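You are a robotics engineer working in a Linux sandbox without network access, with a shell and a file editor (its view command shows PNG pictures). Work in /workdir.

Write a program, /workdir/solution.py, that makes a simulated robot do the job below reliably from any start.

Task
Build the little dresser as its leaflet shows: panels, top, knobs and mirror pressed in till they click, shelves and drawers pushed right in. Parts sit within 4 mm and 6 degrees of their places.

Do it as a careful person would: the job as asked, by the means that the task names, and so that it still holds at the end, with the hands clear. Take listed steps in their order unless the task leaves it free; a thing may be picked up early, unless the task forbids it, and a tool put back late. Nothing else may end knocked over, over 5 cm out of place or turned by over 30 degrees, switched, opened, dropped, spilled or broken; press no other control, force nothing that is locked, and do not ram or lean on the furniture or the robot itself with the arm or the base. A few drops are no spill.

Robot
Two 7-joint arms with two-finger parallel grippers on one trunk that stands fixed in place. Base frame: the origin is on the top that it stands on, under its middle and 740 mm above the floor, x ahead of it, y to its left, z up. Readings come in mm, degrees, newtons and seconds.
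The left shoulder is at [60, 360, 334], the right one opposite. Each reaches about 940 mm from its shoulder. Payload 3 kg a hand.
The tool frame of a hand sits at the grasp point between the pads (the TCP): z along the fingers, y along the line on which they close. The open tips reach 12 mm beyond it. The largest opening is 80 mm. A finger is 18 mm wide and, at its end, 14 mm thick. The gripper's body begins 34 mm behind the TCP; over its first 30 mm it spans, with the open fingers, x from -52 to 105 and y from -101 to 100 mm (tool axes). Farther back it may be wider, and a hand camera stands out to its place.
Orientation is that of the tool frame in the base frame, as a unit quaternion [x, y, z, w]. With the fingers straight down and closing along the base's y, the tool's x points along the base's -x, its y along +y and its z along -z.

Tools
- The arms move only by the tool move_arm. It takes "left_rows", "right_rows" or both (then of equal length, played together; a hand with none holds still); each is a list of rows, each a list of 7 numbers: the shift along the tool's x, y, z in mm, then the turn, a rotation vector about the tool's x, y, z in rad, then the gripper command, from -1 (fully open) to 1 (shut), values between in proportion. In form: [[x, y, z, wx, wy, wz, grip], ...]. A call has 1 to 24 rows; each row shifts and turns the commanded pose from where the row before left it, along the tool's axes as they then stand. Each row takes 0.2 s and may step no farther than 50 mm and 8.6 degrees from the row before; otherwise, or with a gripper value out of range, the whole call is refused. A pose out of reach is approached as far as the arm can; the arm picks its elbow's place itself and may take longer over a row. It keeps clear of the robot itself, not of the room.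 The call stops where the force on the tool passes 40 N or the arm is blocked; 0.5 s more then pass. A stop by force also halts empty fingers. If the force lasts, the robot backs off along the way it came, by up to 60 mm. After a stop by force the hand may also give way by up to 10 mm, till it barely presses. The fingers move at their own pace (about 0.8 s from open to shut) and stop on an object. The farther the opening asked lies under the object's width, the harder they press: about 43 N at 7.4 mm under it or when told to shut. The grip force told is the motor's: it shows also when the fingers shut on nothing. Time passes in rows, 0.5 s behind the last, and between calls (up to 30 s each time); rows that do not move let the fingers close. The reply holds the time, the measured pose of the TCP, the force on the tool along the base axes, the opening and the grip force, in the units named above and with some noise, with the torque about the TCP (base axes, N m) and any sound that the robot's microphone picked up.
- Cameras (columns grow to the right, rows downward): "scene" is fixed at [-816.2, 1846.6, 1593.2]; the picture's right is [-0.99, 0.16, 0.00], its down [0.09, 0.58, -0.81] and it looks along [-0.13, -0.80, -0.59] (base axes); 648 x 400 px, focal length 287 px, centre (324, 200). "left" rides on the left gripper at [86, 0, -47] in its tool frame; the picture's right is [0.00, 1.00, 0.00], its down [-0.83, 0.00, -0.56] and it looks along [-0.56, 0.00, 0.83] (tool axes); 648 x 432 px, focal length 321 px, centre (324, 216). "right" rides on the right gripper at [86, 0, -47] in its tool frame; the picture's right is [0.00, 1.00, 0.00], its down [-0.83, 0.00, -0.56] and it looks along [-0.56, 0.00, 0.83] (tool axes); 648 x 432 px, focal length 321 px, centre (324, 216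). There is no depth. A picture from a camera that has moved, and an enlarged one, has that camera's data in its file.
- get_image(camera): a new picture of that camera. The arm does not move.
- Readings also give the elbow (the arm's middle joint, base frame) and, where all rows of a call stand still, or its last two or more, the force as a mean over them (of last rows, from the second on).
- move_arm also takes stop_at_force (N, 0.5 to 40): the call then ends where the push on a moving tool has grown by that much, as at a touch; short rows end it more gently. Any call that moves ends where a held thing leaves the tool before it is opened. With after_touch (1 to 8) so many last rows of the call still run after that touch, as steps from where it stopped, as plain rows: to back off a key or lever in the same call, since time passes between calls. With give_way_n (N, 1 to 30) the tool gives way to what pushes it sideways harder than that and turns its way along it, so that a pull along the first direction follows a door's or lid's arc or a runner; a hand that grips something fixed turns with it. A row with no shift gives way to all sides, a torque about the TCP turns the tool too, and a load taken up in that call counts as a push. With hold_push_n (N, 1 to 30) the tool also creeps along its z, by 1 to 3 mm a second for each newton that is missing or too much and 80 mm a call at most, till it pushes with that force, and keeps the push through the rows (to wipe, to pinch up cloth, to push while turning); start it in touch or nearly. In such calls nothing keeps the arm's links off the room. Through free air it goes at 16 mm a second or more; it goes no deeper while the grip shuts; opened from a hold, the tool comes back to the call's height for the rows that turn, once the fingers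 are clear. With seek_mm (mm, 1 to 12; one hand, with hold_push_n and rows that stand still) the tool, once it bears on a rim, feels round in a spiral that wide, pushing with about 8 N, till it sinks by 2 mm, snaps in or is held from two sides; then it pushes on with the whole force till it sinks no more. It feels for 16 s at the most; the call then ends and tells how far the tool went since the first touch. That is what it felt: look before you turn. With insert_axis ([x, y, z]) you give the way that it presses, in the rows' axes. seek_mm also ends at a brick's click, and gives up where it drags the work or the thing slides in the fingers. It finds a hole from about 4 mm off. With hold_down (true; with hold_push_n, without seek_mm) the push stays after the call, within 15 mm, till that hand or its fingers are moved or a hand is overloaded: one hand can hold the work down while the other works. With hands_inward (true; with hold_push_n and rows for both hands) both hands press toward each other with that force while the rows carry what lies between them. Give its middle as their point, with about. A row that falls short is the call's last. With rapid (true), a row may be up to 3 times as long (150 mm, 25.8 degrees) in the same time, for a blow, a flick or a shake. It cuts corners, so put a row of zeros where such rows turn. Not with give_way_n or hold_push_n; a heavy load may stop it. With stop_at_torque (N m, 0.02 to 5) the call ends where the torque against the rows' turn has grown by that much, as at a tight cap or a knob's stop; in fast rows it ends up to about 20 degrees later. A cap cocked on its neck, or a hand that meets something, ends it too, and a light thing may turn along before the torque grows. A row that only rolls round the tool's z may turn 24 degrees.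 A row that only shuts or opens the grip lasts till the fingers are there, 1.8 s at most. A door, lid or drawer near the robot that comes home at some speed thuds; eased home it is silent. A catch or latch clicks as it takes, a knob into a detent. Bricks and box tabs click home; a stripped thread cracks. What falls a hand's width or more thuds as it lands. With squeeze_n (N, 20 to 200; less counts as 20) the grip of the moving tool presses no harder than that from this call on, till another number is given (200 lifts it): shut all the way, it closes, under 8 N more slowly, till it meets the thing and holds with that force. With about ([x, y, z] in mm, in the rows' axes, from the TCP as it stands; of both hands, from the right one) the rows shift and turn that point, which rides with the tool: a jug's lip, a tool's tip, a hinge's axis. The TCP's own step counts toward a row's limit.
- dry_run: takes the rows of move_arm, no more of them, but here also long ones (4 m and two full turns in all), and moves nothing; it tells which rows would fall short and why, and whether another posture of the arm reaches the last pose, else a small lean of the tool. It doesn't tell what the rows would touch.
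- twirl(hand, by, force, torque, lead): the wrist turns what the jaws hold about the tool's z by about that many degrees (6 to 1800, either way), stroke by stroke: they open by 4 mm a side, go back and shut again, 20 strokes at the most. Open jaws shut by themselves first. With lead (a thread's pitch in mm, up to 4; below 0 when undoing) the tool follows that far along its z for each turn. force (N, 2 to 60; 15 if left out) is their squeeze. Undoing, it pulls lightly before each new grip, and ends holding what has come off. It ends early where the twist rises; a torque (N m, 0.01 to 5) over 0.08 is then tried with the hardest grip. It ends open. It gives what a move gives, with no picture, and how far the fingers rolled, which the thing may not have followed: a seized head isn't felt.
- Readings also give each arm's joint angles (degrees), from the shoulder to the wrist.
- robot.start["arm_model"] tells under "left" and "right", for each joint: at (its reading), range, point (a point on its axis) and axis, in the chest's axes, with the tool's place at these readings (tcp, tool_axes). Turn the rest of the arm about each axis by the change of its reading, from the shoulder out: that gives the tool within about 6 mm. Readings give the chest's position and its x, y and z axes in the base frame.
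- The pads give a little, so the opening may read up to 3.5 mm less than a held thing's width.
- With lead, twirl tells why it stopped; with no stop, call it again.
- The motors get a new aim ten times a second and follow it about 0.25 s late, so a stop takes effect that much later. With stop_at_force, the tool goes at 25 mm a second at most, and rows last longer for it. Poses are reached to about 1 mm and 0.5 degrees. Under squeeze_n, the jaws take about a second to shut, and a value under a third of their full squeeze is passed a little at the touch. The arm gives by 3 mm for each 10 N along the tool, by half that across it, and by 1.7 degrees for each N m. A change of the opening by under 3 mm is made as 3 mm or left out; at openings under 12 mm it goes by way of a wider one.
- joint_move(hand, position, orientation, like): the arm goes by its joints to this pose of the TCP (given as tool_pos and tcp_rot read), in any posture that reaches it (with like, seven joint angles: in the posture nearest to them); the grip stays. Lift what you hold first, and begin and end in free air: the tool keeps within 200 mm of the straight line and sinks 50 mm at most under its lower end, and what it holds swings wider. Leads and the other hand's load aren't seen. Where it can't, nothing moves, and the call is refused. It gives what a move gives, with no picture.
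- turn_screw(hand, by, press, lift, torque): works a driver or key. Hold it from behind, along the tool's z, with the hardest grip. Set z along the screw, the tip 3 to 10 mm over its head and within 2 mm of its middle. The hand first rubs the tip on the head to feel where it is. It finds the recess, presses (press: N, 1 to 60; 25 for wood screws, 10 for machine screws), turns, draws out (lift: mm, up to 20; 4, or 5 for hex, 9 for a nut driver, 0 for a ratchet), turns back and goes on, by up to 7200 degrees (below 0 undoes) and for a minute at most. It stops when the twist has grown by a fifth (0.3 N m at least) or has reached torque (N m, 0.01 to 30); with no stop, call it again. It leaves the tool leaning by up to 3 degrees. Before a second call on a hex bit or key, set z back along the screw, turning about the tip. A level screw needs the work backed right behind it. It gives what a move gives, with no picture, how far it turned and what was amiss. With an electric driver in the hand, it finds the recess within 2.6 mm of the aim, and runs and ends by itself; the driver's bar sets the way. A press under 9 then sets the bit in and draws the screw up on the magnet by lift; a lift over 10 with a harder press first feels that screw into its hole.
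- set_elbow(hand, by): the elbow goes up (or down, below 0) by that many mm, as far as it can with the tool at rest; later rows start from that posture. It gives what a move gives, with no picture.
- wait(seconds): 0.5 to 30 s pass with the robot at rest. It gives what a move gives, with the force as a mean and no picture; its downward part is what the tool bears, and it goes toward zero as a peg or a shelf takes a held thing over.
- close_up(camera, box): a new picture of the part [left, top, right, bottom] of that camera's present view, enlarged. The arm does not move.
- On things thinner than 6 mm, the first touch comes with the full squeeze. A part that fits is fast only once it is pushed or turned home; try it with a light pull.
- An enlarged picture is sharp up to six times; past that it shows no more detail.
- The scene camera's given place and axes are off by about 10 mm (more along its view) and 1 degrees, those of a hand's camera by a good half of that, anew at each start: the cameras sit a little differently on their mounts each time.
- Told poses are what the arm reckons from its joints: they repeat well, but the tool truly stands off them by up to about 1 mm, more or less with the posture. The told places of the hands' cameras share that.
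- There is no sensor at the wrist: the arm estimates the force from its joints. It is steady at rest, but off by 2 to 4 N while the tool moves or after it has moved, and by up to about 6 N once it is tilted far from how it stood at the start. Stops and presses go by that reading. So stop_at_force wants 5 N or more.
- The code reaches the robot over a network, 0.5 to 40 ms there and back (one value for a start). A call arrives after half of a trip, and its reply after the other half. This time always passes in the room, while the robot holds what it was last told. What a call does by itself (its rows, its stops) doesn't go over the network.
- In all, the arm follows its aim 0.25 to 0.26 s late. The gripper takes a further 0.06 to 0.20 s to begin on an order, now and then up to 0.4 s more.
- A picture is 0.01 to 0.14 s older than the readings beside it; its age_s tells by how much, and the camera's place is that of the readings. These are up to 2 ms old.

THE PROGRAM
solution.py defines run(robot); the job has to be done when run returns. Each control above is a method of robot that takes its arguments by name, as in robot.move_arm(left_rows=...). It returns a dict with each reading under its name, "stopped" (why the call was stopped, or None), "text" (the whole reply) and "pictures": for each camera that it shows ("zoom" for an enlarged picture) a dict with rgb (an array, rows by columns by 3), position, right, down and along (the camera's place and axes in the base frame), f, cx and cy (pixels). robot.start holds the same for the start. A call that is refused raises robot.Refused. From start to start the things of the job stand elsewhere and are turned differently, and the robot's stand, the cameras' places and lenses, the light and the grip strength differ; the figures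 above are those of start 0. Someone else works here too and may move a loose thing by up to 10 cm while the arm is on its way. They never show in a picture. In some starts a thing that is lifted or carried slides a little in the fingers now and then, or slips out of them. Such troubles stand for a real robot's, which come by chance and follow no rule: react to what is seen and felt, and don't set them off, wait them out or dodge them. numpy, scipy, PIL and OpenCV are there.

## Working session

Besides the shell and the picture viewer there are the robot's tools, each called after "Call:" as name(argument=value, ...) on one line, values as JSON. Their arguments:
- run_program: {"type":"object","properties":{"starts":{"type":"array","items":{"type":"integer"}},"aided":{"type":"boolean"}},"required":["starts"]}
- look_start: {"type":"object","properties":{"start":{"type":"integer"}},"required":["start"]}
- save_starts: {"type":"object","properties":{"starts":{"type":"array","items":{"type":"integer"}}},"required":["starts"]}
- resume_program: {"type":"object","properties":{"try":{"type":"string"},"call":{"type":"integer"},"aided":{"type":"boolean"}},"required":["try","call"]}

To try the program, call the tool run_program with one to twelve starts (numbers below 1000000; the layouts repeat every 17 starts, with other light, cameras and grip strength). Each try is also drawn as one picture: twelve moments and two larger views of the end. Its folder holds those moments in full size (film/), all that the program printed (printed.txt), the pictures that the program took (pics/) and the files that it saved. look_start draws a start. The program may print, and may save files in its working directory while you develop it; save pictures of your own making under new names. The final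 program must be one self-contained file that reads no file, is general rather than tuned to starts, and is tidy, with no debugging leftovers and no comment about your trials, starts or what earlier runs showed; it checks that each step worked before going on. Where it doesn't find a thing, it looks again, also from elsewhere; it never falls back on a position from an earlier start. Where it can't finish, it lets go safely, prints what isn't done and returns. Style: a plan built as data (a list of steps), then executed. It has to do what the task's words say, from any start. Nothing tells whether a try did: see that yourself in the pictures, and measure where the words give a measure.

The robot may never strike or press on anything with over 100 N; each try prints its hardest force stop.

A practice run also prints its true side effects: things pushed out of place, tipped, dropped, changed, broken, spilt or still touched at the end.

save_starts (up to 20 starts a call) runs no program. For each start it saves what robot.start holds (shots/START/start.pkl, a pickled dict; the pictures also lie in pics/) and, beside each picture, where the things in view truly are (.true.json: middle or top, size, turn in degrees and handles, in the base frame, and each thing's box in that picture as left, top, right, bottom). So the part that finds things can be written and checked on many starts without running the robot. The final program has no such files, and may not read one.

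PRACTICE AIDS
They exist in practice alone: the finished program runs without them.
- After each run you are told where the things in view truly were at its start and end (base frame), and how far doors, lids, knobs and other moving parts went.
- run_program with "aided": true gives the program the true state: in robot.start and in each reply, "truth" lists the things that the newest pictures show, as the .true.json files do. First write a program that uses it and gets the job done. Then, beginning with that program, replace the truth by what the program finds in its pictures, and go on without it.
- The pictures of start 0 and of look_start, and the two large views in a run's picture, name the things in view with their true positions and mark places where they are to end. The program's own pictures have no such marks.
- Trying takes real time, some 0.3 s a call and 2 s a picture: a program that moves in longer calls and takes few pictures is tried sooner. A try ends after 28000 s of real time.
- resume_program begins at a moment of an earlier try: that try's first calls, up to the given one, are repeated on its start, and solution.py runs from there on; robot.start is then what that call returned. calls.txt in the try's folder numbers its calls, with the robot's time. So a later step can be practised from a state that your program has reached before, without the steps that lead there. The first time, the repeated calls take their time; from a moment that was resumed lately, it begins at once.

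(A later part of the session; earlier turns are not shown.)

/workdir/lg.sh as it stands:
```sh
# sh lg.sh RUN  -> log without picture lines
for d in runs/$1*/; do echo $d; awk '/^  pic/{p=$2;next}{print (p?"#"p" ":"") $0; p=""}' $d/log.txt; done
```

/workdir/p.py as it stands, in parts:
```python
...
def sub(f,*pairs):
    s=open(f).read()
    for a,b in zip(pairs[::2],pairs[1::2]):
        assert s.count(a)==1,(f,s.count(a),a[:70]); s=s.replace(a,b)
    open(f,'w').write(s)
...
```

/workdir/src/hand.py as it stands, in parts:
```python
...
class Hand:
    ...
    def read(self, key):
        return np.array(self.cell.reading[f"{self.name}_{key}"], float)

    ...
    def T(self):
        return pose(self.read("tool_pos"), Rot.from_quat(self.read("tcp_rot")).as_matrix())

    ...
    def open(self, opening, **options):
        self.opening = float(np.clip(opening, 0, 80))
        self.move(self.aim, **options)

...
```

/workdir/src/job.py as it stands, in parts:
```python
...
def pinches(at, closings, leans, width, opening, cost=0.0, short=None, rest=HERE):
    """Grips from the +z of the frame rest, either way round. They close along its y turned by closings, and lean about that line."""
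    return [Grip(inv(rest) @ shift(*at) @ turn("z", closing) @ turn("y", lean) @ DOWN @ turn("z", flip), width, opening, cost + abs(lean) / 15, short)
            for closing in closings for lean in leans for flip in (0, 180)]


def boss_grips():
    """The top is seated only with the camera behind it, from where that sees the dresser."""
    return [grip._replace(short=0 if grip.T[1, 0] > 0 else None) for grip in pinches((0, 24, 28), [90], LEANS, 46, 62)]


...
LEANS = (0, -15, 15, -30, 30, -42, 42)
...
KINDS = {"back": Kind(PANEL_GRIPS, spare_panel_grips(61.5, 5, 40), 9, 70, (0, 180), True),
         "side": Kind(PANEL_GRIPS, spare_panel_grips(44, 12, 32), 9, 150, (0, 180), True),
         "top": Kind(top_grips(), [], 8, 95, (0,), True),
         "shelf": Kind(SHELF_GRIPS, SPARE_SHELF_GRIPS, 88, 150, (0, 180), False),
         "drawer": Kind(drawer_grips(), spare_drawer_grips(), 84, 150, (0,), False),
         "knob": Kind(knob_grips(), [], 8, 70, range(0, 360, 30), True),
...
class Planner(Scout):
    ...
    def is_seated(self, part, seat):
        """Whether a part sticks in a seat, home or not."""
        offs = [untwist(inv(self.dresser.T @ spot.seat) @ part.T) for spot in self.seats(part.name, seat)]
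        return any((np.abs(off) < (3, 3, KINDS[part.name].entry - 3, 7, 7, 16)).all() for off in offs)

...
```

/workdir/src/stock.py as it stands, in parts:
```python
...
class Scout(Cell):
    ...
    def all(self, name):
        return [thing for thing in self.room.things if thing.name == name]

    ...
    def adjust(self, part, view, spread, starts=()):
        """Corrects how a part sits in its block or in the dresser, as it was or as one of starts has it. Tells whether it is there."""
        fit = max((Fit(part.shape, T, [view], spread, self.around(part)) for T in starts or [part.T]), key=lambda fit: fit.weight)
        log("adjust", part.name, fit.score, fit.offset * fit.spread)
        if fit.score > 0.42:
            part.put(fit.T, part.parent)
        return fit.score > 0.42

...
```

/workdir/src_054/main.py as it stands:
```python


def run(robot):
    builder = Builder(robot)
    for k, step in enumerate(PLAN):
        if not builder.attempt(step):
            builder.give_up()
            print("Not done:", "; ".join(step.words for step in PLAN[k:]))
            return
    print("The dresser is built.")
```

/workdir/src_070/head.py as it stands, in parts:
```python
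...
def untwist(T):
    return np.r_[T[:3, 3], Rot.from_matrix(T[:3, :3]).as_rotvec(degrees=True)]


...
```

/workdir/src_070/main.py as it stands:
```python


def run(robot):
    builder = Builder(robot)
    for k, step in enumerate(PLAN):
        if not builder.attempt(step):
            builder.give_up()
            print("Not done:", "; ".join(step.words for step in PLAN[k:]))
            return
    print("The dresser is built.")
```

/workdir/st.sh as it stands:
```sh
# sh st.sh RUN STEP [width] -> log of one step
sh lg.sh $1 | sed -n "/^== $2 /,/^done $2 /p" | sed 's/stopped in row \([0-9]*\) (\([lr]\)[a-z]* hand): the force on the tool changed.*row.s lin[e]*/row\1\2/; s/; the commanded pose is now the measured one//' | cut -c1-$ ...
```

```bash
cd /workdir && sed -n 720,1001p src/job.py; cat src/main.py
```

```text
        if height() > kind.entry - 3 and seek and not self.clicked(heard):
            hand.move(hand.aim, hand.aim, hold_push_n=10, seek_mm=4, insert_axis=(-hand.aim[2, :3]).tolist())
            hand.aim = hand.T
            log("seek", height(), self.reading["stopped"])
        if height() < kind.entry - 3:
            for force in (8, 16):
                if height() > short + 4 and descend(short + 3, 5, force):
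                    break
            if short:
                descend(short, 2, 10)
            elif height() < 5 and not self.clicked(heard):
                self.press(hand, 31 if kind.clicks else 9, hand.T[2, 3] - height() - 6)
                if kind.clicks and not self.clicked(heard) and height() < 3:
                    self.right_itself(hand)
                    self.press(hand, 31, hand.T[2, 3] - height() - 6)
        self.check_hold(hand)
        log("in", height(), self.sounds[heard:])
        part.fitted = self.clicked(heard) if kind.clicks else not short and height() < 4
        if part.fitted or short and height() < min(short + 4, kind.entry - 3):
            part.put(self.lead(part, spot, 0 if part.fitted else max(height(), 0)), self.dresser)
        return part.parent is self.dresser

    def insert(self, hand, part, spot):
        """Puts a held part into its seat and lets go."""
        sees, views = self.shows(hand, self.dresser), []
        if sees:
            views.append(hand.look(self.room.corners(self.dresser)))
            self.measure(self.dresser, views)
        self.verify_hold(hand)
        for attempt in range(4):
            aside = not sees or attempt >= (1 if part.name in PLATES else 2)
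            if self.line_up(hand, part, spot, [] if attempt else views, aside) and self.feel_in(hand, part, spot, attempt or part.name == "knob"):
                return self.let_go(hand, self.grips[hand].opening)
            hand.glide(shift(z=(self.lead(part, spot, KINDS[part.name].entry + 22) - part.T)[2, 3]) @ hand.T, step=5)
        self.grips[hand] = self.grips[hand]._replace(short=None) if part.name == "knob" else self.grips[hand]
        raise Trouble(f"the {part.name} does not go in")

    def ease_in(self, hand, tool):
        """Where the front of a drawer has caught on the edge above it: draws it off that with the fingertips, and pushes on to tool."""
        for aside in (-2, -2.5, 5):
            self.press(hand, 5, tool[2, 3] - 1, relax=False)
            hand.move(shift(*aside * self.dresser.T[:3, 2]) @ hand.aim, step=1)
            if hand.move(shift(z=tool[2, 3] - hand.aim[2, 3]) @ hand.aim, step=2, stop_at_force=8):
                return

    def push_home(self, part, seat):
        """Presses a part that is in its seat with the closed fingertips."""
        kind, option, dresser = KINDS[part.name], self.push_option(part), self.dresser
        hand, way = option.hand, self.pick_way(part, option.grip, lambda T: [])
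        hand.open(0)
        hand.enter(way, option.postures)
        view = hand.look(self.room.corners(dresser))
        proud = (part.T - dresser.T @ seat)[2, 3]
        if not kind.clicks:
            self.adjust(part, view, (2, 2, 5, 0.5, 0.5, 0.5), [shift(z=-sunk) @ part.T for sunk in np.arange(0, proud + 5, 10)])
        self.measure(dresser, [view])
        if not self.adjust(part, view, (1.5, 1.5, 1, 0.5, 0.5, 0.5)) or not self.is_seated(part, seat):
            part.put(part.T)
            raise Missing(part)
        home = shift(z=(dresser.T @ seat - part.T)[2, 3]) @ part.T
        tool = shift(z=-2) @ home @ option.grip.T
        hand.glide(shift(z=20) @ part.T @ option.grip.T)
        self.tare, heard = hand.read("ft_force")[2], len(self.sounds)
        hand.move(tool, step=3, stop_at_force=8)
        if not self.clicked(heard) and (hand.T - tool)[2, 3] < 6:
            self.press(hand, 31 if kind.clicks else 7, tool[2, 3] - 5)
        if not kind.clicks and (hand.T - tool)[2, 3] > 2:
            self.ease_in(hand, tool)
        above = (hand.T - tool)[2, 3]
        log("pushed", above, self.sounds[heard:])
        part.fitted = self.clicked(heard) or abs(above) < (0.8 if kind.clicks else 2)
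        hand.glide(way[0])
        if not part.fitted:
            raise Trouble(f"the {part.name} is not home")
        part.put(home, dresser)
        self.adjust(part, hand.look(self.room.corners(part)), (1.5, 1.5, 0, 0.3, 0.3, 0.5))

    def carry(self, option, part):
        hand, self.latest = option.hand, part
        log("carry", part.name, hand.name, option.cost, untwist(option.grip.T), option.spot.seat is None and untwist(option.spot.T))
        pick, motion = self.skimming(option, part)
        if pick:
            self.grasp(pick, part, motion)
            hand.move(*[T @ inv(part.local) for T in motion(part.T)], step=20, stop_at_force=20)
            self.check_hold(hand)
            if apart(part.T, option.spot.T) < 25:
                return self.set_down(hand, part, option.spot, 12)
        elif hand.held is not part:
            lift = self.lift(part)
            self.grasp(option, part, lift)
            hand.glide(*lift(hand.aim))
            self.check_hold(hand)
        way = self.place_way(part, option.grip._replace(T=inv(part.local)), option.spot)
        hand.enter(way, hand.postures(way, self.room.riders(hand)))
        self.check_hold(hand)
        if option.spot.seat is None:
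            self.set_down(hand, part, option.spot)
        else:
            self.insert(hand, part, option.spot)

    # -- the steps

    def fit(self, name, seat):
        """Gets a loose part of this kind into its seat; if need be by way of places on the table, or after moving the dresser."""
        for _ in range(7):
            if any(part.fitted and apart(part.T, self.dresser.T @ seat) < 8 for part in self.all(name)):
                return
            parts = [part for part in self.loose(name) if part.parent in self.hands]
            seated = [part for part in self.loose(name) if not parts and self.is_seated(part, seat)]
            if seated:
                seated[0].put(seated[0].T, self.dresser)
                self.push_home(seated[0], seat)
                continue
            for part in self.loose(name):
                if name == "shelf" and part.astray and not part.parent:
                    part.put(min((part.T, part.T @ UPENDED_SHELF), key=lambda T: self.hardship(part, T)))
            parts = parts or sorted(self.loose(name), key=lambda part: (part is not self.latest, self.hardship(part, part.T)))
            moves = itertools.chain(((self.next_move(part, seat), part) for part in parts), self.clearings(parts[0], seat),
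                                    ((self.unloading(part), part) for part in parts if self.room.need and (part.astray or part.parent in self.hands)))
            option, part = next((move for move in moves if move[0]), (None, None))
            strays = [part for part in parts if part.astray and not part.parent]
            if option:
                if part.name == "knob block":
                    self.homes.setdefault(part, part.T)
                self.carry(option, part)
            elif not (self.room.need and any(map(self.stand_up, strays)) or self.room.need > 1 and any(map(self.shove, strays))):
                break
        raise Cramped(f"no grip gets the {name} to its place")

    def hardship(self, part, T):
        """How hard a part is to take in the pose T."""
        with self.supposing(part, T, part.parent):
            return min((pick.cost for pick in itertools.islice(self.picks(part, self.grips_of(part)), 2)), default=np.inf)

    def make_room(self):
        """Stands the dresser where it can be laid down and filled. If it has fallen on its back and no hand can raise it, it stays so."""
        dresser = self.dresser
        if self.tilting or not dresser.parent and leaning(dresser.T) > 45 and self.tip_option(90, 0):
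            self.tip(0)
        if dresser.parent or leaning(dresser.T) < 45 and not self.workable():
            option = self.transfer(dresser, self.sites(), 2)
            if not option:
                raise Cramped("there is no room to lay the dresser down")
            self.carry(option, dresser)

    def tidy(self):
        """Puts back what was moved out of the way."""
        for thing in list(self.homes):
            option = self.transfer(thing, [Spot(self.homes[thing])])
            if option:
                self.carry(option, thing)
            del self.homes[thing]

    def tip(self, end):
        """Tips the dresser to an angle, also from half way."""
        dresser = self.dresser
        if not self.tilting:
            if not dresser.parent and abs(leaning(dresser.T) - end) < 10:
                return
            if dresser.parent or end and self.room.need > 1 and not self.tip_option(leaning(dresser.T), end):
                self.make_room()
            option = self.tip_option(leaning(dresser.T), end)
            if not option:
                raise Cramped("no hand can tip the dresser")
            self.grasp(option, dresser, tipping(leaning(dresser.T), end))
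        hand = dresser.parent
        hand.move(*[T @ inv(dresser.local) for T in tipping(leaning(dresser.T), end)(dresser.T)], step=8, angle=5, stop_at_force=22)
        self.check_hold(hand)
        if abs(leaning(dresser.T) - end) > 7:
            hand.move(shift(z=2) @ hand.aim)
            raise Trouble("the dresser has caught while being tipped")
        dresser.put(level(dresser.T @ inv(tipped(end))) @ tipped(end))
        log("tipped", hand.read("ft_force"))
        self.let_go(hand, self.grips[hand].opening)
        self.measure(dresser, [self.overlook(self.room.corners(dresser).mean(0)[:2], 480).look(self.room.corners(dresser), 30)])

    def look_over(self):
        """Looks at the front of the standing dresser. A drawer that has slid out no longer counts as fitted."""
        dresser, corners = self.dresser, self.room.corners(self.dresser)
        bearings = np.degrees(np.arctan2(dresser.T[1, 1], dresser.T[0, 1])) + np.array([25, -25, 0, 50, -50])
        hand = next((hand for slope in (50, 68) for hand in self.nearest(dresser.T[:2, 3]) if hand.watch(corners.mean(0), bearings, [slope])), None)
        view = (hand or self.overlook(apply(dresser.T, (0, -130, 0))[:2], 480)).look(corners, 50)
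        self.measure(dresser, [view])
        for drawer in sorted(self.all("drawer"), key=lambda drawer: -drawer.T[2, 3]):
            for knob in self.all("knob"):
                if apart(knob.T, drawer.T @ shift(y=18.5)) < 8:
                    knob.put(knob.T, drawer)
            shape, others = self.room.whole(drawer), self.around(drawer)
            home, *out = [Fit(shape, drawer.T @ shift(z=z), [view], (0.6, 0.4, 0.6 + 2 * bool(z), 0.2, 0.3, 0.2), others) for z in (0, *range(6, 70, 6))]
            fit = max(out, key=lambda fit: fit.weight)
            log("front", home.score, home.weight, fit.score, fit.weight, untwist(inv(drawer.T) @ fit.T)[2])
            if drawer.parent and fit.score > 0.5 and fit.weight > home.weight + 0.08 and apart(fit.T, drawer.T) > 2.5:
                drawer.fitted = False
                drawer.put(fit.T, dresser)
            elif drawer.parent and home.score < 0.25 and not self.loose("drawer"):
                drawer.fitted = False
                drawer.put(drawer.T)
                raise Missing(drawer)

    def stand_clear(self):
        for hand in self.hands:
            if not hand.park():
                raise Unreachable(f"the {hand.name} arm does not get clear")

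    # -- when something goes wrong

    def back_off(self):
        """Takes the hands away from whatever they are close to."""
        for hand in self.hands:
            hand.aim = hand.T
            if hand.held:
                self.regard(hand)
            if hand.held is not self.dresser and hand.fits([hand.T] * 2, hand.opening, load=self.room.riders(hand), margin=25) < 0:
                hand.move(shift(z=70) @ hand.T if hand.held else hand.T @ shift(z=-70), step=15, stop_at_force=20)

    def attempt(self, step):
        """Does a step, and after a setback finds out how things stand and tries again. Tells whether it is done."""
        self.room.assume(0)
        lost = None
        for hand in self.hands:
            hand.barred.clear()
        for trial in range(18):
            try:
                if trial:
                    self.back_off()
                if lost:
                    self.find_again(lost.thing, *lost.places)
                    lost = None
                step.action(self)
                return True
            except (Trouble, self.robot.Refused) as trouble:
                print(f"{step.words}: {trouble}")
                log("TROUBLE", trouble)
                lost = trouble if isinstance(trouble, Missing) else lost
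                if isinstance(trouble, Cramped):
                    if self.room.need > 2:
                        break
                    self.room.assume(self.room.need + 1)
        return False

    def give_up(self):
        """Lowers whatever the hands hold till it rests, lets go and stands clear."""
        for hand in self.hands:
            part, hand.aim = hand.held, hand.T
            if part:
                with suppress(Trouble, self.robot.Refused):
                    option = self.unloading(part)
                    if option:
                        hand.enter(self.place_way(part, option.grip, option.spot))
                hand.move(shift(z=-self.room.corners(part)[:, 2].min() - 2) @ hand.aim, step=10, stop_at_force=8)
                part.put(part.T)
                with suppress(Trouble):
                    self.let_go(hand, self.grips[hand].opening)
        with suppress(Trouble, self.robot.Refused):
            self.back_off()
        with suppress(Trouble, self.robot.Refused):
            self.stand_clear()


Step = namedtuple("Step", "words action part seat", defaults=(None, None))
FLOORS = (18, 60.7, 102.7)


def fitting(words, part, seat):
    return Step(words, lambda builder: builder.fit(part, seat), part, seat)


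FILLING = [Step("lay the dresser on its back", lambda builder: builder.tip(90)),
           *[fitting(f"slide shelf {k + 1} in", "shelf", shift(0, 41, z) @ turn("x", 90)) for k, z in enumerate((58.9, 100.9))],
           *[fitting(f"push drawer {k + 1} in", "drawer", shift(0, -52, z + 0.5) @ turn("x", 90)) for k, z in enumerate(FLOORS)],
           *[fitting(f"press knob {k + 1} in", "knob", shift(0, -52, z + 18.8) @ turn("x", 90)) for k, z in enumerate(FLOORS)],
           Step("put back what was in the way", Builder.tidy),
           Step("stand the dresser up", lambda builder: builder.tip(0)),
           Step("see that the drawers have stayed in", Builder.look_over)]
PLAN = [Step("find the kit", Builder.survey),
        fitting("press the back panel in", "back", shift(0, 44, 18)),
        *[fitting(f"press the {which} side in", "side", shift(x, -3, 18) @ turn("z", 90)) for which, x in (("left", -59), ("right", 59))],
        fitting("press the top on", "top", shift(z=140)),
        Step("stand the dresser where there is room", Builder.make_room),
        *FILLING,
        fitting("press the mirror in", "mirror", shift(0, 24, 168)),
        Step("stand clear", Builder.stand_clear)]


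def run(robot):
    builder, todo, repeats = Builder(robot), list(PLAN), 2
    while todo and builder.attempt(todo[0]):
        if todo.pop(0) is FILLING[-1] and builder.loose("drawer") and repeats:
            todo[:0], repeats = FILLING, repeats - 1
    if todo:
        builder.give_up()
        print("Not done:", "; ".join(step.words for step in todo))
    else:
        print("Not done: a drawer does not stay in" if builder.loose("drawer") else "The dresser is built.")
```

```bash
cd /workdir && cat src/stock.py; cat p.py | head -30
```

```text
# ---------------------------------------------------------------- what lies on the table

LYING_DRAWER, STANDING_DRAWER = turn("x", 90) @ shift(z=44.45), shift(0, -18.5, 88.9)
LYING_KNOB, KNOB_HOLES = shift(z=8) @ turn("x", 90) @ shift(z=-4), [shift(0, y, 18) for y in (-50, 0, 50)]
UPENDED_SHELF = shift(z=88) @ DOWN
COLOURS = {"plinth": "blue", "back": "blue", "side": "blue", "top": "blue", "shelf": "pink", "drawer": "white", "knob": "gold",
           "mirror": "gold grey", "knob block": "brown", "panel block": "brown", "leaflet": "blue pink white gold brown"}
BLOCK_SLOTS = [("back", shift(0, 102.5, 19)), ("side", shift(0, 61.5, 19)), ("side", shift(0, 20.5, 19)),
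               ("shelf", shift(0, -20.5, 5)), ("shelf", shift(0, -61.5, 5)), ("mirror", shift(0, -102.5, 19))]
BOARD = [("blue", (2, 18), patch(span(68), span(54)))]
PATTERNS = {
    "leaflet": [("white brown blue pink gold", (0,), [(span(230), (-115, 0), -1), (span(210), (-97, 90), 1)]),
                ("white", (0,), [(span(210), (-112, -97), -1), (span(210), (-97, -75), 1)])],
    "plinth": BOARD, "top": BOARD,
    "drawer": [("white", (33,), patch(span(53), span(46), 20))],
    "knob block": [("brown", (3, 17), patch(span(20), span(72)))],
    "panel block": [("brown pink blue gold", (0, 19), patch(span(66), span(118)))]}


def steepest(views, T):
    """The view that shows a place best."""
    def merit(view):
        ring = apply(shift(*T[:2, 3]), [(x, y, 20) for x in (-60, 0, 60) for y in (-60, 0, 60)])
        seen = view.inside(view.project(ring)) & ~hidden(view.T[:3, 3], ring, view.blinds)
        return seen.mean() - 0.3 * np.linalg.norm((view.T - T)[:2, 3]) / view.T[2, 3]
    return max(views, key=merit)


def settled(shape, T, rest, turns, views, others=(), doubt=5.0, swing=3.0):
    """The best fit of a shape that rests on the table at about T, turned by any of turns."""
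    fits = [Fit(shape, T @ turn("z", a) @ rest, [steepest(views, T)], (doubt, doubt, 0, 0, 0, swing), others, inv(rest)) for a in turns]
    return max(fits, key=lambda fit: fit.score)


def bedded(shape, T, angle=2.0, gap=2.0):
    """The pose T, made to rest squarely on the table if it does so within angle and gap. A round shape is turned to have its y up."""
    if shape.round:
        T, angle = T @ turn("z", np.degrees(np.arctan2(-T[2, 0], T[2, 1]))), max(angle, 9)
    up = np.rint(0.7 * T[2, :3])
    lowest = lambda T: apply(T, shape.boxes.reshape(-1, 3))[:, 2].min() - 0.8 * shape.round
    if up @ T[2, :3] < np.cos(np.radians(angle)) or lowest(T) > gap:
        return T
    T = T @ shift(*shape.middle) @ pose(R=Rot.from_rotvec(unit(np.cross(up, T[2, :3]) + 1e-9) * np.arccos(min(up @ T[2, :3], 1))).as_matrix())
    return shift(z=-lowest(T @ shift(*-shape.middle))) @ T @ shift(*-shape.middle)


def locate(shape, views, alike, others, line, hints):
    """The best fit of a shape in any attitude, near a line of sight or as one of hints has it. All views but the first are enlarged."""
    def best(starts, spread, count):
        fits = [Fit(shape, T, views, np.resize(spread, 6), others, inv(T) @ shift(*apply(T, shape.middle))) for T in starts]
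        return sorted(fits, key=lambda fit: -fit.proof)[:count]

    def resting(T, turns):
        T = bedded(shape, T, 30, 40)
        return [bedded(shape, T @ shift(*shape.middle) @ R @ shift(*-shape.middle), 30, 40) for R in turns]
    starts, faces = guesses(shape, views[1:] or views, alike, others, line), [pose(R=R) for R in Rot.create_group("O").as_matrix()]
    fits = best(starts + hints, 3, 3)
    fits += best([fit.T for fit in fits] + [T for fit in fits for T in resting(fit.T, faces) if T[2, :3] @ fit.T[2, :3] > 0.85], 4, 2)
    if max(fit.score for fit in fits) < 0.55:
        fits += best([fit.T for fit in best([T for start in starts[:8:4] for T in resting(start, faces)], (8, 8, 0, 0, 0, 5), 4)], 3, 2)
    return max(fits + best([fit.T for fit in fits], 1.5, 1), key=lambda fit: fit.proof)


class Missing(Trouble):
    """A thing is not where it was. places: where else it may be."""

    def __init__(self, thing, *places):
        super().__init__(f"the {thing.name} is not where it was")
        self.thing, self.places = thing, places


SURVEY = {"left": [(330, 130), (470, 420), (360, 720)], "right": [(330, -130), (470, -400)]}
CALIBRATION = [(-100, 0, 0, 190), (0, 0, 0, 190), (100, 0, 0, 190), (50, -90, 90, 300), (-50, -90, -90, 300)]
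SHAPES = {"plinth": PLINTH, "top": TOP, "back": BACK, "side": SIDE, "shelf": SHELF, "drawer": DRAWER, "knob": KNOB, "mirror": MIRROR,
          "leaflet": LEAFLET, "panel block": PANEL_BLOCK, "knob block": KNOB_BLOCK}


class Scout(Cell):
    """Finds the kit, and keeps what is known of it up to date."""

    def add(self, name, T, parent=None):
        self.room.things.append(Thing(name, SHAPES[name], T, parent))
        return self.room.things[-1]

    def all(self, name):
        return [thing for thing in self.room.things if thing.name == name]

    def survey(self):
        """Looks the table over, calibrates the cameras and takes stock."""
        views = {hand: [] for hand in self.hands}
        for hand in self.hands:
            hand.glide(shift(z=max(0, 380 - hand.T[2, 3])) @ hand.T, stop_at_force=25)
        for aside in ((0, 0), (-70, 90), (50, -90)):
            self.room.things[2:] = [Thing("unknown", Shape().solid((100, 770), span(1500), (0, 200)).solid((360, 770), span(1500), (0, 270)), HERE)]
            for hand in self.hands:
                hand.other.park()
                views[hand] += [hand.look() for place in SURVEY[hand.name] if hand.overlook(*np.add(place, aside), 600)]
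                hand.tint = table_tint(views[hand])
                for view in views[hand]:
                    view.tint = hand.tint
            if self.take_stock(sum(views.values(), [])):
                break
        else:
            raise Trouble("the kit is not all there")
        for hand in self.hands[::-1]:
            self.calibrate(hand)
            for view in views[hand]:
                view.remount(hand.mount)
        self.take_stock(sum(views.values(), []))
        block = self.all("knob block")[0]
        view = self.overlook(block.T[:2, 3]).look(self.room.corners(block), 20)
        fits = [settled(KNOB_BLOCK, block.T @ shift(x), HERE, (0,), [view], self.around(block)) for x in (0, -10, 10)]
        block.put(max(fits, key=lambda fit: fit.score).T)
        log("knob block", *[fit.score for fit in fits])
        for _ in KNOB_HOLES:
            self.add("knob", *self.find_knob(block))
        for drawer in self.all("drawer"):
            self.face_drawer(drawer)

    def take_stock(self, views):
        """Replaces all that is known by what the views show. Tells whether that is the whole kit."""
        del self.room.things[2:]
        for score, T in Chart(views, (0, -1000), (800, 1400), 4.0).match(PATTERNS["leaflet"], range(-120, -59, 2), 4):
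            if score > 0.55:
                fit = Fit(LEAFLET_FACE, T, views, (8, 8, 0, 0, 0, 1.5))
                self.add("leaflet", fit.T if fit.score > 0.45 else T)
        chart = Chart(views, (0, -700), (760, 1100), 3.0, self.room.bodies()[2:])
        places = lambda name, count, least: [T for score, T in chart.match(PATTERNS[name], range(0, 180, 5), count) if score > least]
        boards, drawers, knob_blocks = places("plinth", 2, 0.6), places("drawer", 3, 0.62), places("knob block", 1, 0.5)
        if len(boards) < 2 or len(drawers) < 3 or not knob_blocks:
            return False
        fits = [[settled(shape, T, HERE, (0, 180), views) for shape in (PLINTH, TOP)] for T in boards]
        plinth, top = max([(fits[0][0], fits[1][1]), (fits[1][0], fits[0][1])], key=lambda pair: pair[0].score + pair[1].score)
        self.dresser = self.add("plinth", plinth.T)
        self.add("top", top.T)
        for T in drawers:
            self.add("drawer", settled(DRAWER, T, LYING_DRAWER, (0, 180), views).T)
        self.add("knob block", settled(KNOB_BLOCK, knob_blocks[0], HERE, (0,), views).T)
        block = self.add("panel block", HERE)
        for name, T in BLOCK_SLOTS:
            self.add(name, T, block)
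        starts = [T @ shift(y=y) for T in places("panel block", 2, 0) for y in (-41, -20, 0, 20, 41)]
        fit = max((settled(self.room.whole(block), T, HERE, (0, 180), views, doubt=7) for T in starts), key=lambda fit: fit.score)
        block.put(fit.T)
        self.room.chart_clutter(views, [thing.T[:2, 3] for thing in self.room.things[2:] if thing.name != "leaflet"])
        return min(fit.score + 0.05, plinth.score, top.score) > 0.55

    def calibrate(self, hand):
        """Finds where the hand's camera truly sits, from views of one part from all round."""
        reach = lambda thing: abs(np.linalg.norm(thing.T[:2, 3] - hand.arm.points[0, :2]) - 470) + 150 * (thing.name == "drawer")
        for thing in sorted(self.all("plinth") + self.all("top") + self.all("drawer"), key=reach):
            middle = shift(*self.room.corners(thing).mean(0)[:2])
            for yaw in range(0, 360, 30):
                poses = [middle @ turn("z", yaw + a) @ shift(x, y, z) @ DOWN for a, x, y, z in CALIBRATION]
                postures = hand.fits(poses, 80, margin=20) > 0 and hand.postures(poses)
                if postures:
                    break
            else:
                continue
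            hand.enter(poses, postures)
            views = []
            for T in poses:
                hand.glide(T)
                views.append(hand.look(self.room.corners(thing), 25))
            starts = [middle @ turn("z", a) @ inv(middle) @ thing.T for a in (0, 180)]
            T = max(starts, key=lambda T: sum(Fit(thing.shape, T, [view], (10, 10, 10, 2, 2, 2)).score for view in views))
            for doubt in (10, 1.5, 0.6):
                fits = [Fit(thing.shape, T, [view], np.repeat([doubt, 0.2 * doubt], 3)) for view in views]
                hand.mount, T = calibrate([fit for fit in fits if fit.score > 0.5] or fits, T)
                for view in views:
                    view.remount(hand.mount)
            if min(Fit(thing.shape, T, [view], np.repeat([0.3, 0.05], 3)).score for view in views) > 0.6:
                return
            hand.mount = HERE
        raise Trouble(f"the {hand.name} camera could not be calibrated")

    def nearest(self, place):
        """The hands, first the one that is better placed to look at a place."""
        return sorted(self.hands, key=lambda hand: 1000 * bool(hand.held) + abs(np.linalg.norm(place - hand.arm.points[0, :2]) - 450))

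    def overlook(self, place, height=430):
        """The hand whose camera now looks down on a place."""
        for hand in self.nearest(place):
            if np.linalg.norm((hand.T @ hand.camera @ shift(z=height))[:3, 3] - (*place, 0)) < 30 or hand.overlook(*place, height):
                return hand
        raise Cramped("no camera gets there")

    def around(self, thing):
        """What may hide a thing."""
        return [(shape, T) for shape, T in self.room.bodies([thing])[2:] if apart(T, thing.T) < 350]

    def face_drawer(self, drawer):
        """Tells a drawer's front from its back, in an enlarged picture."""
        corners = self.room.corners(drawer)
        shown = lambda hand: hand.lens.inside(hand.lens.project(corners, hand.T @ hand.camera), (20, 20)).all() and hand.T[2, 3] < 450 \
            and hand.lens.project(corners, hand.T @ hand.camera)[:, 1].max() < 290
        hand = next(filter(shown, self.hands), None) or self.overlook(corners.mean(0)[:2])
        drawer.put(settled(DRAWER, level(drawer.T @ inv(LYING_DRAWER)), LYING_DRAWER, (0, 90, 180, 270), [hand.look(corners)], self.around(drawer)).T)

    def sweep(self, *places):
        """Hands that look down, one after the other, on these places and then all round the first."""
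        ring = [places[0] + aside for aside in ((30, -110), (-60, 110), (30, 220), (-120, -60), (-60, -240))]
        for place in [*places, *ring]:
            try:
                yield self.overlook(np.clip(place, (170, -450), (520, 850))), place
            except Cramped:
                continue

    def find_knob(self, block):
        """A knob that is not yet known, in or near its block: its pose, and the block if it stands in that."""
        known, others = self.all("knob"), self.room.bodies()[2:]
        for hand, place in self.sweep(block.T[:2, 3] + (-40, 0)):
            view = hand.look(np.array([(*place, 0)]), 190)
            hiding = [(thing.shape, thing.T) for thing in self.all("leaflet") + self.all("mirror") + known]
            size = 16 * view.f / view.T[2, 3]
            gold = cv2.GaussianBlur((colours(view)["gold"] * ~silhouettes(view, hiding + view.blinds, 3)).astype(np.float32), (0, 0), 0.35 * size)
            peaks = np.argwhere((gold == ndimage.maximum_filter(gold, int(1.6 * size))) & (gold > 0.12))
            peaks = [k[::-1] for k in sorted(peaks, key=lambda k: -gold[tuple(k)])[:8]]
            for pixel in sorted(peaks, key=lambda pixel: np.linalg.norm(view.meets(pixel, 8) - block.T[:3, 3])):
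                holes = [hole for hole in KNOB_HOLES if np.linalg.norm(view.project(apply(block.T @ hole, (0, 0, 8))) - pixel) < 0.6 * size]
                point = view.meets(pixel, 25 if holes else 8)
                fit = self.knob_at(point, hand.look(point[None], 22), others, *[block.T @ hole for hole in holes])
                log("knob?", point, len(holes), fit.score, fit.T[2, :3])
                if fit.score > 0.42 and all(apart(fit.T, knob.T) > 10 for knob in known):
                    return (inv(block.T) @ fit.T, block) if holes else (fit.T, None)
        raise Trouble("a knob is nowhere to be seen")

    def knob_at(self, point, view, others, hole=None):
        """The best fit of a knob in a hole of its block, or at a point on the table."""
        if hole is not None:
            return Fit(KNOB, hole, [view], (2, 2, 0, 0, 0, 0), others)
        lying = settled(KNOB, shift(*point[:2]), LYING_KNOB, range(0, 360, 30), [view], others, 2.5, 12)
        upturned = settled(KNOB, shift(*point[:2]), shift(z=14) @ DOWN, [0], [view], others, 2.5, 0)
        return upturned if upturned.score > lying.score + 0.1 else lying

    def measure(self, thing, views, doubt=3.0):
        """Corrects the place of a thing that rests on the table, with all that is fitted to it."""
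        before, pivot = thing.T, inv(thing.T) @ shift(*self.room.corners(thing).mean(0))
        least, swing = 0.42 if "knob" in thing.name else 0.5, 3 if thing.name == "knob" else 0.6
        search = lambda doubt: Fit(self.room.whole(thing), before, views, (doubt, doubt, 0.3, 0.1, 0.1, swing * doubt), self.around(thing), pivot)
        fit = search(doubt)
        if fit.score < 0.6:
            fit = max(fit, search(9), key=lambda other: other.score + 0.06 * (other is fit and fit.score > least))
        log("measure", thing.name, fit.score, fit.offset * fit.spread)
        if fit.score < least:
            raise Missing(thing)
        thing.put(fit.T)
        if apart(before @ pivot, fit.T @ pivot) > 9:
            raise Trouble(f"the {thing.name} has shifted")

    def shows(self, hand, thing):
        """Whether a hand's camera looks down on enough of a thing, past what the hand holds, to measure it."""
        eye, shape = hand.T @ hand.camera, self.room.whole(thing)
        points = apply(thing.T, shape.points)
        seen = hand.lens.inside(hand.lens.project(points, eye)) & ~hidden(eye[:3, 3], points, [(shape, thing.T), *self.around(thing)])
        log("shows", thing.name, seen.sum())
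        return hand.T[2, 2] < -0.45 and seen.sum() > 30

    def adjust(self, part, view, spread, starts=()):
        """Corrects how a part sits in its block or in the dresser, as it was or as one of starts has it. Tells whether it is there."""
        fit = max((Fit(part.shape, T, [view], spread, self.around(part)) for T in starts or [part.T]), key=lambda fit: fit.weight)
        log("adjust", part.name, fit.score, fit.offset * fit.spread)
        if fit.score > 0.42:
            part.put(fit.T, part.parent)
        return fit.score > 0.42

    def alike(self, thing):
        """For each colour of a thing and what is fitted to it, the other bodies that may show that."""
        names = {name for part in self.room.things[2:] if part.rides_on(thing) for name in COLOURS[part.name].split()}
        known = [other for other in self.room.things[2:] if not other.rides_on(thing)]
        columns = [(COLUMN, shift(*hand.arm.points[0, :2])) for hand in self.hands]
        return {name: columns + [(other.shape, other.T) for other in known if name in ("grey", *COLOURS[other.name].split())] for name in names}

    def berths(self, thing):
        """(pose, thing) for the empty places in the blocks and in the dresser into which a thing may have fallen."""
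        places = [(T, self.all("panel block")[0]) for name, T in BLOCK_SLOTS if name == thing.name]
        places += [(T, self.all("knob block")[0]) for T in KNOB_HOLES if thing.name == "knob"]
        places += [(step.seat, self.dresser) for step in PLAN if step.part == thing.name]
        return [(base.T @ T, base) for T, base in places if all(other is thing or apart(base.T @ T, other.T) > 12 for other in self.all(thing.name))]

    def find_again(self, thing, *places):
        """Looks for a thing that has been moved or dropped, where it was last and at these places."""
        shape, alike, others, tried = self.room.whole(thing), self.alike(thing), self.room.bodies([thing])[2:], []
        for hand, place in self.sweep(self.room.corners(thing).mean(0)[:2], *places):
            hand.open(hand.opening if hand.held else 80)
            view = hand.look(np.array([(*place, 0)]), 150 + 2 * shape.half.max())
            lines = patches(view, alike, others, shape.half.max(), self.room.is_clutter, place)
            for line in [line for line in lines if all(np.linalg.norm(line[0] - point) > shape.half.max() / 2 for point in tried)][:2]:
                tried.append(line[0])
                hints = [T for T, _ in self.berths(thing) + [(bedded(shape, thing.T, 30, 500), None)] if apart(T, shift(*line[0])) < 150]
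                fit = locate(shape, [view] + self.look_round(line, np.linalg.norm(shape.half) + 15), alike, others, line, hints)
                log("again", thing.name, line[0], len(fit.views), fit.score, fit.proof, untwist(fit.T))
                if fit.score > 0.5 and fit.proof > 20:
                    upended = thing.name == "shelf" and fit.T[2, 2] < 0
                    T = bedded(shape, fit.T @ UPENDED_SHELF if upended else fit.T)
                    blocks = [base for berth, base in self.berths(thing) if apart(berth, T) < 4 and T[2, 2] > 0.99 and base is not self.dresser]
                    thing.astray = not blocks
                    return thing.put(T, *blocks)
        raise Cramped(f"the {thing.name} is nowhere to be seen")

    def look_round(self, points, border):
        """Enlarged pictures of the points, from three sides if the arms get there."""
        views, target = [], points.mean(0)
        for bearing in (0, 110, -110):
            hand = next((hand for hand in self.nearest(target[:2]) if hand.watch(target, np.add(bearing, (0, -30, 30)), [68])), None)
            views += [hand.look(points, border)] if hand else []
        return views
import sys
def sub(f,*pairs):
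    s=open(f).read()
    for a,b in zip(pairs[::2],pairs[1::2]):
        assert s.count(a)==1,(f,s.count(a),a[:70]); s=s.replace(a,b)
    open(f,'w').write(s)
def cut(f,a,b,new):
    s=open(f).read(); assert s.count(a)==1,(f,s.count(a),a[:70]); i=s.index(a); j=s.index(b,i) if b else len(s); open(f,'w').write(s[:i]+new+s[j:])
```

```bash
cd /workdir && cat src/kit.py; cat src/head.py | sed -n 1,92p
```

```text
# ---------------------------------------------------------------- the parts
# Each part goes into its seat along its own -z. The dresser's frame is the plinth's: y to the back, z up.

class Shape:
    """A part as boxes (for hiding and for clearance) and as points on its visible edges.

    A round part is turned about its z; its edges are those seen from the side of its x."""

    def __init__(self, round=False):
        self.round = round
        self.boxes, self.points, self.tangents = np.empty((0, 2, 3)), np.empty((0, 3)), np.empty((0, 3))

    @property
    def middle(self):
        return (self.boxes[:, 0].min(0) + self.boxes[:, 1].max(0)) / 2

    @property
    def half(self):
        return self.boxes[:, 1].max(0) - self.middle

    def solid(self, x, y, z):
        self.boxes = np.vstack([self.boxes, [np.sort([x, y, z]).T]])
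        return self

    def line(self, a, b, trim=0.5):
        a, b = np.array(a, float), np.array(b, float)
        length = np.linalg.norm(b - a)
        n = int(np.clip(1.6 * np.sqrt(length), 2, 30))
        along = np.linspace(trim, length - trim, n + 2)[1:-1, None]
        self.points = np.vstack([self.points, a + along * unit(b - a)])
        self.tangents = np.vstack([self.tangents, np.tile(unit(b - a), (n, 1))])
        return self

    def lines(self, x, y, z, trim=0.5):
        """Parallel edges: one of x, y, z is a tuple (their span), the others are numbers or lists of numbers."""
        choices = [[v] if isinstance(v, tuple) else [(c, c) for c in np.atleast_1d(v)] for v in (x, y, z)]
        for spans in itertools.product(*choices):
            self.line(*np.transpose(spans), trim)
        return self

    def frame(self, x, y, z, trim=0.5):
        """The sides of rectangles: two of x, y, z are tuples."""
        for k in [k for k, v in enumerate((x, y, z)) if isinstance(v, tuple)]:
            self.lines(*[list(v) if i == k else v for i, v in enumerate((x, y, z))], trim)
        return self

    def ring(self, centre, u, v, n=24):
        a = np.linspace(0, 2 * np.pi, n, endpoint=False)[:, None]
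        self.points = np.vstack([self.points, centre + np.cos(a) * u + np.sin(a) * v])
        self.tangents = np.vstack([self.tangents, unit(np.cos(a) * v - np.sin(a) * u)])
        return self

    def add(self, other, T):
        """Joins another shape, placed at T with its axes parallel to these."""
        self.boxes = np.vstack([self.boxes, np.sort(apply(T, other.boxes), 1)])
        if other.round == self.round:
            self.points = np.vstack([self.points, apply(T, other.points)])
            self.tangents = np.vstack([self.tangents, other.tangents @ T[:3, :3].T])
        return self

    def skin(self, spacing):
        """Points on the faces of the boxes."""
        out = []
        for lo, hi in self.boxes:
            grid = np.array(list(itertools.product(*[np.linspace(a, b, 1 + int(np.ceil((b - a) / spacing))) for a, b in zip(lo, hi)])))
            out.append(grid[(np.isclose(grid, lo) | np.isclose(grid, hi)).any(1)])
        return np.vstack(out)


def span(half):
    return -half, half


def panel(half, foot, head):
    s = Shape().solid(span(half), span(2.5), (0, 122)).solid(span(foot), span(2.5), (-9, 0)).solid(span(head), span(2.5), (122, 128))
    s.lines([-half, half], [-2.5, 2.5], (0, 122)).lines([-half, half], span(2.5), [0, 122])
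    s.lines((-half, -head), [-2.5, 2.5], 122).lines((head, half), [-2.5, 2.5], 122).lines([-head, head], span(2.5), 122)
    return s.lines([-head, head], [-2.5, 2.5], (122, 127.5)).frame(span(head - 1.2), span(1.3), 130, 0.2)


def side_panel():
    s = panel(44, 35, 16)
    for low, high, edge in ((4, 7, 7), (35.5, 38.5, 35.5), (43.3, 46.3, 46.3), (77.5, 80.5, 77.5), (85.3, 88.3, 88.3)):
        s.solid(span(44), span(6.5), (low, high)).lines(span(44), [-6.5, 6.5], edge)
        s.lines([-44, 44], (2.5, 6.5), edge).lines([-44, 44], (-6.5, -2.5), edge)
    return s


def drawer():
    s = Shape().solid(span(61), (0, 37), (-5, 0)).solid(span(51.5), (0, 3), (-88.9, -5)).solid(span(51.5), (0, 33), (-88.9, -85.5))
    s.solid((48.5, 51.5), (0, 33), (-88.9, -5)).solid((-51.5, -48.5), (0, 33), (-88.9, -5))
    s.frame(span(61), (0, 37), [-5, 0], 2).lines([-61, 61], 37, (-5, 0)).lines([-51.5, 51.5], 0, (-85.5, -5))
    s.lines([-51.5, -48.5, 48.5, 51.5], 33, (-85.5, -5)).lines(span(48.5), 33, [-85.5, -88.9]).frame(span(48.5), 3, (-85.5, -5))
    return s.ring((0, 18.5, 0), (3.3, 0, 0), (0, 3.3, 0), 16)


def top():
    s = Shape().solid(span(68), span(54), (0, 12)).solid(span(23), (14, 34), (12, 28))
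    for sign in (-1, 1):
        s.solid((65 * sign, 68 * sign), span(54), (12, 22)).solid(span(68), (51 * sign, 54 * sign), (12, 22))
    s.frame(span(68), span(54), [0, 22], 6).frame(span(65), span(51), [12, 22], 4).lines([-23, 23], [14, 34], (12, 28))
    return s.frame(span(23), (14, 34), [12, 28]).frame(span(15.3), (21.2, 26.8), 28)


def mirror():
    s = Shape().solid(span(15), span(2.5), (-12, 0)).solid(span(20), span(3), (0, 10)).lines(span(20), [-3, 3], 0).lines([-20, 20], span(3), 0)
    for a in np.radians([12, 28, 45, 62, 78]):
        s.solid(span(39.5 * np.cos(a)), span(3), (47.5 - 39.5 * np.sin(a), 47.5 + 39.5 * np.sin(a)))
    for sign, (y, radius) in itertools.product((-1, 1), ((3, 36), (2, 39.6))):
        s.ring((0, sign * y, 47.5), (radius, 0, 0), (0, 0, radius), 40)
    return s


def knob():
    s = Shape(round=True).solid(span(2.6), span(2.6), (-7.7, 0)).solid(span(5.3), span(5.3), (0, 13.5))
    s.solid(span(7.2), span(3), (0.3, 12)).solid(span(3), span(7.2), (0.3, 12))
    for radius, z, n in ((7.5, 0, 24), (6.45, 13.5, 24), (1.9, -8, 12)):
        s.ring((0, 0, z), (radius, 0, 0), (0, radius, 0), n)
    for _ in range(3):
        s.lines(0, [-7.9, 7.9], (1, 11.5), 0).lines(0, [-2.9, 2.9], (-5, 0), 0)
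    return s


def leaflet():
    """A board that leans back along y, on a stand."""
    s = Shape()
    for k in range(28):
        s.solid(span(210), (5.57 * k - 100, 97 - 1.4 * k), (9.5 * k, 9.5 * k + 9.5))
    return s


PLINTH = Shape().solid(span(68), span(54), (0, 18)).frame(span(68), span(54), [0, 18], 6).frame(span(45.3), (41.2, 46.8), 18)
PLINTH.frame((56.2, 61.8), (-38.3, 32.3), 18).frame((-61.8, -56.2), (-38.3, 32.3), 18)
BACK, SIDE, TOP, DRAWER, MIRROR, LEAFLET = panel(61.5, 45, 20), side_panel(), top(), drawer(), mirror(), leaflet()
SHELF = Shape().solid(span(56), span(2), (0, 88)).frame(span(56), [-2, 2], (0, 88), 3)
SHELF.lines([-56, 56], span(2), [3, 85]).lines([-53, 53], span(2), 88)
KNOB = knob()
LEAFLET_FACE = Shape().solid(span(1), span(1), span(1)).lines(span(210), -97, 5.5).lines(span(210), 55.4, 265.5)
LEAFLET_FACE.line((-210, -97, 5.5), (-210, 55.4, 265.5)).line((210, -97, 5.5), (210, 55.4, 265.5))
FINGER = Shape().solid(span(9.6), (-0.3, 15), (-12, 12.5)).solid(span(11.5), (-0.3, 27), (-40, -9))
COLUMN = Shape().solid(span(50), span(62), (0, 400)).solid((-140, 62), span(50), (0, 400))
GRIPPER = Shape().solid((-53, 30), span(101), (-100, -34)).solid((30, 110), span(15), (-80, -42)).solid(span(50), span(50), (-300, -100))
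PANEL_BLOCK = Shape().solid(span(66), span(118), (0, 19)).frame(span(66), span(118), [0, 19], 6)
KNOB_BLOCK = Shape().solid(span(20), span(72), (0, 17)).frame(span(20), span(72), [0, 17], 5)
import itertools
from collections import namedtuple
from contextlib import contextmanager, suppress

import cv2
import numpy as np
from scipy import ndimage
from scipy.optimize import least_squares
from scipy.sparse.csgraph import dijkstra
from scipy.spatial.transform import Rotation as Rot


# ---------------------------------------------------------------- geometry

def unit(v):
    v = np.asarray(v, float)
    return v / np.linalg.norm(v, axis=-1, keepdims=True)


def pose(p=(0, 0, 0), R=np.eye(3)):
    T = np.eye(4)
    T[:3, :3], T[:3, 3] = R, p
    return T


def shift(x=0.0, y=0.0, z=0.0):
    return pose((x, y, z))


def turn(axis, degrees):
    return pose(R=Rot.from_euler(axis, degrees, degrees=True).as_matrix())


def twist(v):
    """The pose of a shift (mm) and a rotation vector (degrees)."""
    return pose(v[:3], Rot.from_rotvec(v[3:6], degrees=True).as_matrix())


def untwist(T):
    return np.r_[T[:3, 3], Rot.from_matrix(T[:3, :3]).as_rotvec(degrees=True)]


def apply(T, points):
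    return np.asarray(points, float) @ T[:3, :3].T + T[:3, 3]


inv = np.linalg.inv
HERE, DOWN = np.eye(4), turn("y", 180)


def level(T):
    """The place on the table under a frame, headed like its x axis."""
    return shift(*T[:2, 3]) @ turn("z", np.degrees(np.arctan2(T[1, 0], T[0, 0])))


def apart(A, B):
    return np.linalg.norm((A - B)[:3, 3])


def between(A, B, step=30.0, angle=8.0):
    """The poses after A up to B, in even steps of at most step mm and angle degrees."""
    spin = Rot.from_matrix(A[:3, :3].T @ B[:3, :3]).as_rotvec()
    d = B[:3, 3] - A[:3, 3]
    n = int(max(1, np.ceil(np.linalg.norm(d) / step), np.ceil(np.degrees(np.linalg.norm(spin)) / angle)))
    return [pose(A[:3, 3] + d * k / n, A[:3, :3] @ Rot.from_rotvec(spin * k / n).as_matrix()) for k in range(1, n + 1)]


def trace(poses, step=30.0, angle=8.0):
    """A polyline of poses, filled in."""
    return [poses[0]] + [T for A, B in zip(poses, poses[1:]) for T in between(A, B, step, angle)]


def carried(Ts, points):
    """The points as they lie in each of the frames Ts."""
    Ts = np.asarray(Ts)
    return points @ Ts[:, :3, :3].transpose(0, 2, 1) + Ts[:, None, :3, 3]


class Trouble(Exception):
    """Something did not go as planned."""


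class Cramped(Trouble):
    """There is no room for what has to be done or seen."""


class Bumped(Trouble):
    """An arm has met something on its way."""


class Unreachable(Trouble):
    """An arm does not get to a pose."""
```

```bash
cd /workdir && cp -r src src_071 && python3 - <<'E'
from p import *
sub('src/job.py',
'''        return any((np.abs(off) < (3, 3, KINDS[part.name].entry - 3, 7, 7, 16)).all() for off in offs)''',
'''        return any((np.abs(off) < (3, 7 if part.name == "drawer" else 3, KINDS[part.name].entry - 3, 7, 7, 16)).all() for off in offs)''',
'''self.adjust(part, view, (2, 2, 5, 0.5, 0.5, 0.5)''','''self.adjust(part, view, (2, 2.5, 5, 0.5, 0.5, 0.5)''',
'''    return [grip._replace(short=0 if grip.T[1, 0] > 0 else None) for grip in pinches((0, 24, 28), [90], LEANS, 46, 62)]''',
'''    return [grip._replace(short=0 if grip.T[1, 0] > 0 and grip.T[2, 0] > -0.6 else None) for grip in pinches((0, 24, 28), [90], LEANS, 46, 62)]''')
sub('src/stock.py','seen.sum() > 30','seen.sum() > 60')
E
cat off.py | head -60; python3 - <<'E'
exec(open('/workdir/off.py').read())
for g in boss_grips(): print(np.round(untwist(g.T)[3:]), g.short, np.round(g.T[2,0],2), np.round(g.T[1,0],2))
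E
grep -h "^.*shows" runs/071_*/printed.txt | awk '{print $(NF)}' | sort -n | head -30 | tr '\n' ' '
```

```text
import pickle,time
exec(''.join(open(f'/workdir/src/{n}.py').read() for n in('head','kit','kin','edge','see','hand','stock','job'))+open('/workdir/x0.py').read()+open('/workdir/dbg.py').read())
class Fake:
    class Refused(Exception): pass
    def __init__(s,n): s.start=pickle.load(open(f'/workdir/shots/{n}/start.pkl','rb'))
exec(open('/workdir/tw.py').read())
[-127.  127.    0.] None -0.0 -1.0
[-127. -127.   -0.] 0 0.0 1.0
[-119.  119.   16.] None -0.26 -0.97
[-119. -119.  -16.] 0 0.26 0.97
[ 119. -119.   16.] None 0.26 -0.97
[119. 119. -16.] 0 -0.26 0.97
[-110.  110.   30.] None -0.5 -0.87
[-110. -110.  -30.] 0 0.5 0.87
[ 110. -110.   30.] None 0.5 -0.87
[110. 110. -30.] 0 -0.5 0.87
[-103.  103.   39.] None -0.67 -0.74
[-103. -103.  -39.] 0 0.67 0.74
[ 103. -103.   39.] None 0.67 -0.74
[103. 103. -39.] None -0.67 0.74
```

```bash
cd /workdir && sh st.sh 071_start57 2 170 | head -60
```

```text
== 2 press the left side in
carry side left 7.67 [0.0 0.0 116.0 -0.0 -150.0 -0.0] False
#30 measure panel block 0.79 [-0.0 -0.1 0.9 -0.1 -0.1 0.2]
adjust side 0.85 [0.1 0.1 0.1 -0.0 -0.0 -0.0]
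grip side left 4.80 [1.0 0.4 0.5 0.0 0.0 -0.3]
  STOP 158.20 stopped in row 4 (left hand): the held thing left the tool None [92.9 -45.5 -90.5 117.9 -38.1 97.9 21.3] [496.9 457.0 257.4 -1.1 -150.6 -0.2] [-0.9 1.4 -0.9
TROUBLE the left hand did not get where it should
LOST side 0.00 ['heard: snap']
TROUBLE the side is not where it was
#34 again side [494.7 509.9 0.0] 4 0.56 82.17 [493.8 458.1 38.8 0.5 143.0 107.6]
carry side left 7.57 [0.0 0.0 116.0 -0.0 -150.0 -0.0] False
#35 measure panel block 0.79 [-0.2 -0.5 -0.8 0.1 -0.0 -0.1]
adjust side 0.86 [0.1 -0.0 -0.1 0.0 -0.0 0.1]
grip side left 4.80 [-0.6 0.2 0.2 0.1 0.1 -0.1]
shows plinth 184
#36 measure plinth 0.86 [0.3 -1.6 -0.3 -0.1 -0.1 -0.1]
#37 in hand side 0.76 [0.3 -0.2 0.4 -0.1 0.2 0.0]
#38 in hand side 0.77 [2.4 -0.0 1.0 0.0 -0.5 0.1]
shows plinth 114
measure plinth 0.76 [0.0 0.1 -0.1 0.0 -0.0 0.0]
  STOP 221.40 row4l 8 [31.2 -1.2 1.0 150.2 1.3 61.1 1.0] [326.6 188.4 142.0 -39.3 -145.3 -10.3] [-1.0 2.0 0.3]
entered 8.81 [-1.0 2.0 0.3]
in 8.81 []
#39 measure plinth 0.74 [1.2 1.9 -0.3 0.0 0.1 -1.3]
aside 0.77 [2.0 1.6 0.0 0.3 0.1 -0.1]
entered 2.61 [0.4 2.2 -0.4]
  press 7.41 2.60
  press 7.21 9.20
  press 7.11 12.60
in 0.60 ['heard: snap']
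done 2 True clock 247.50 cpu 12.38
```

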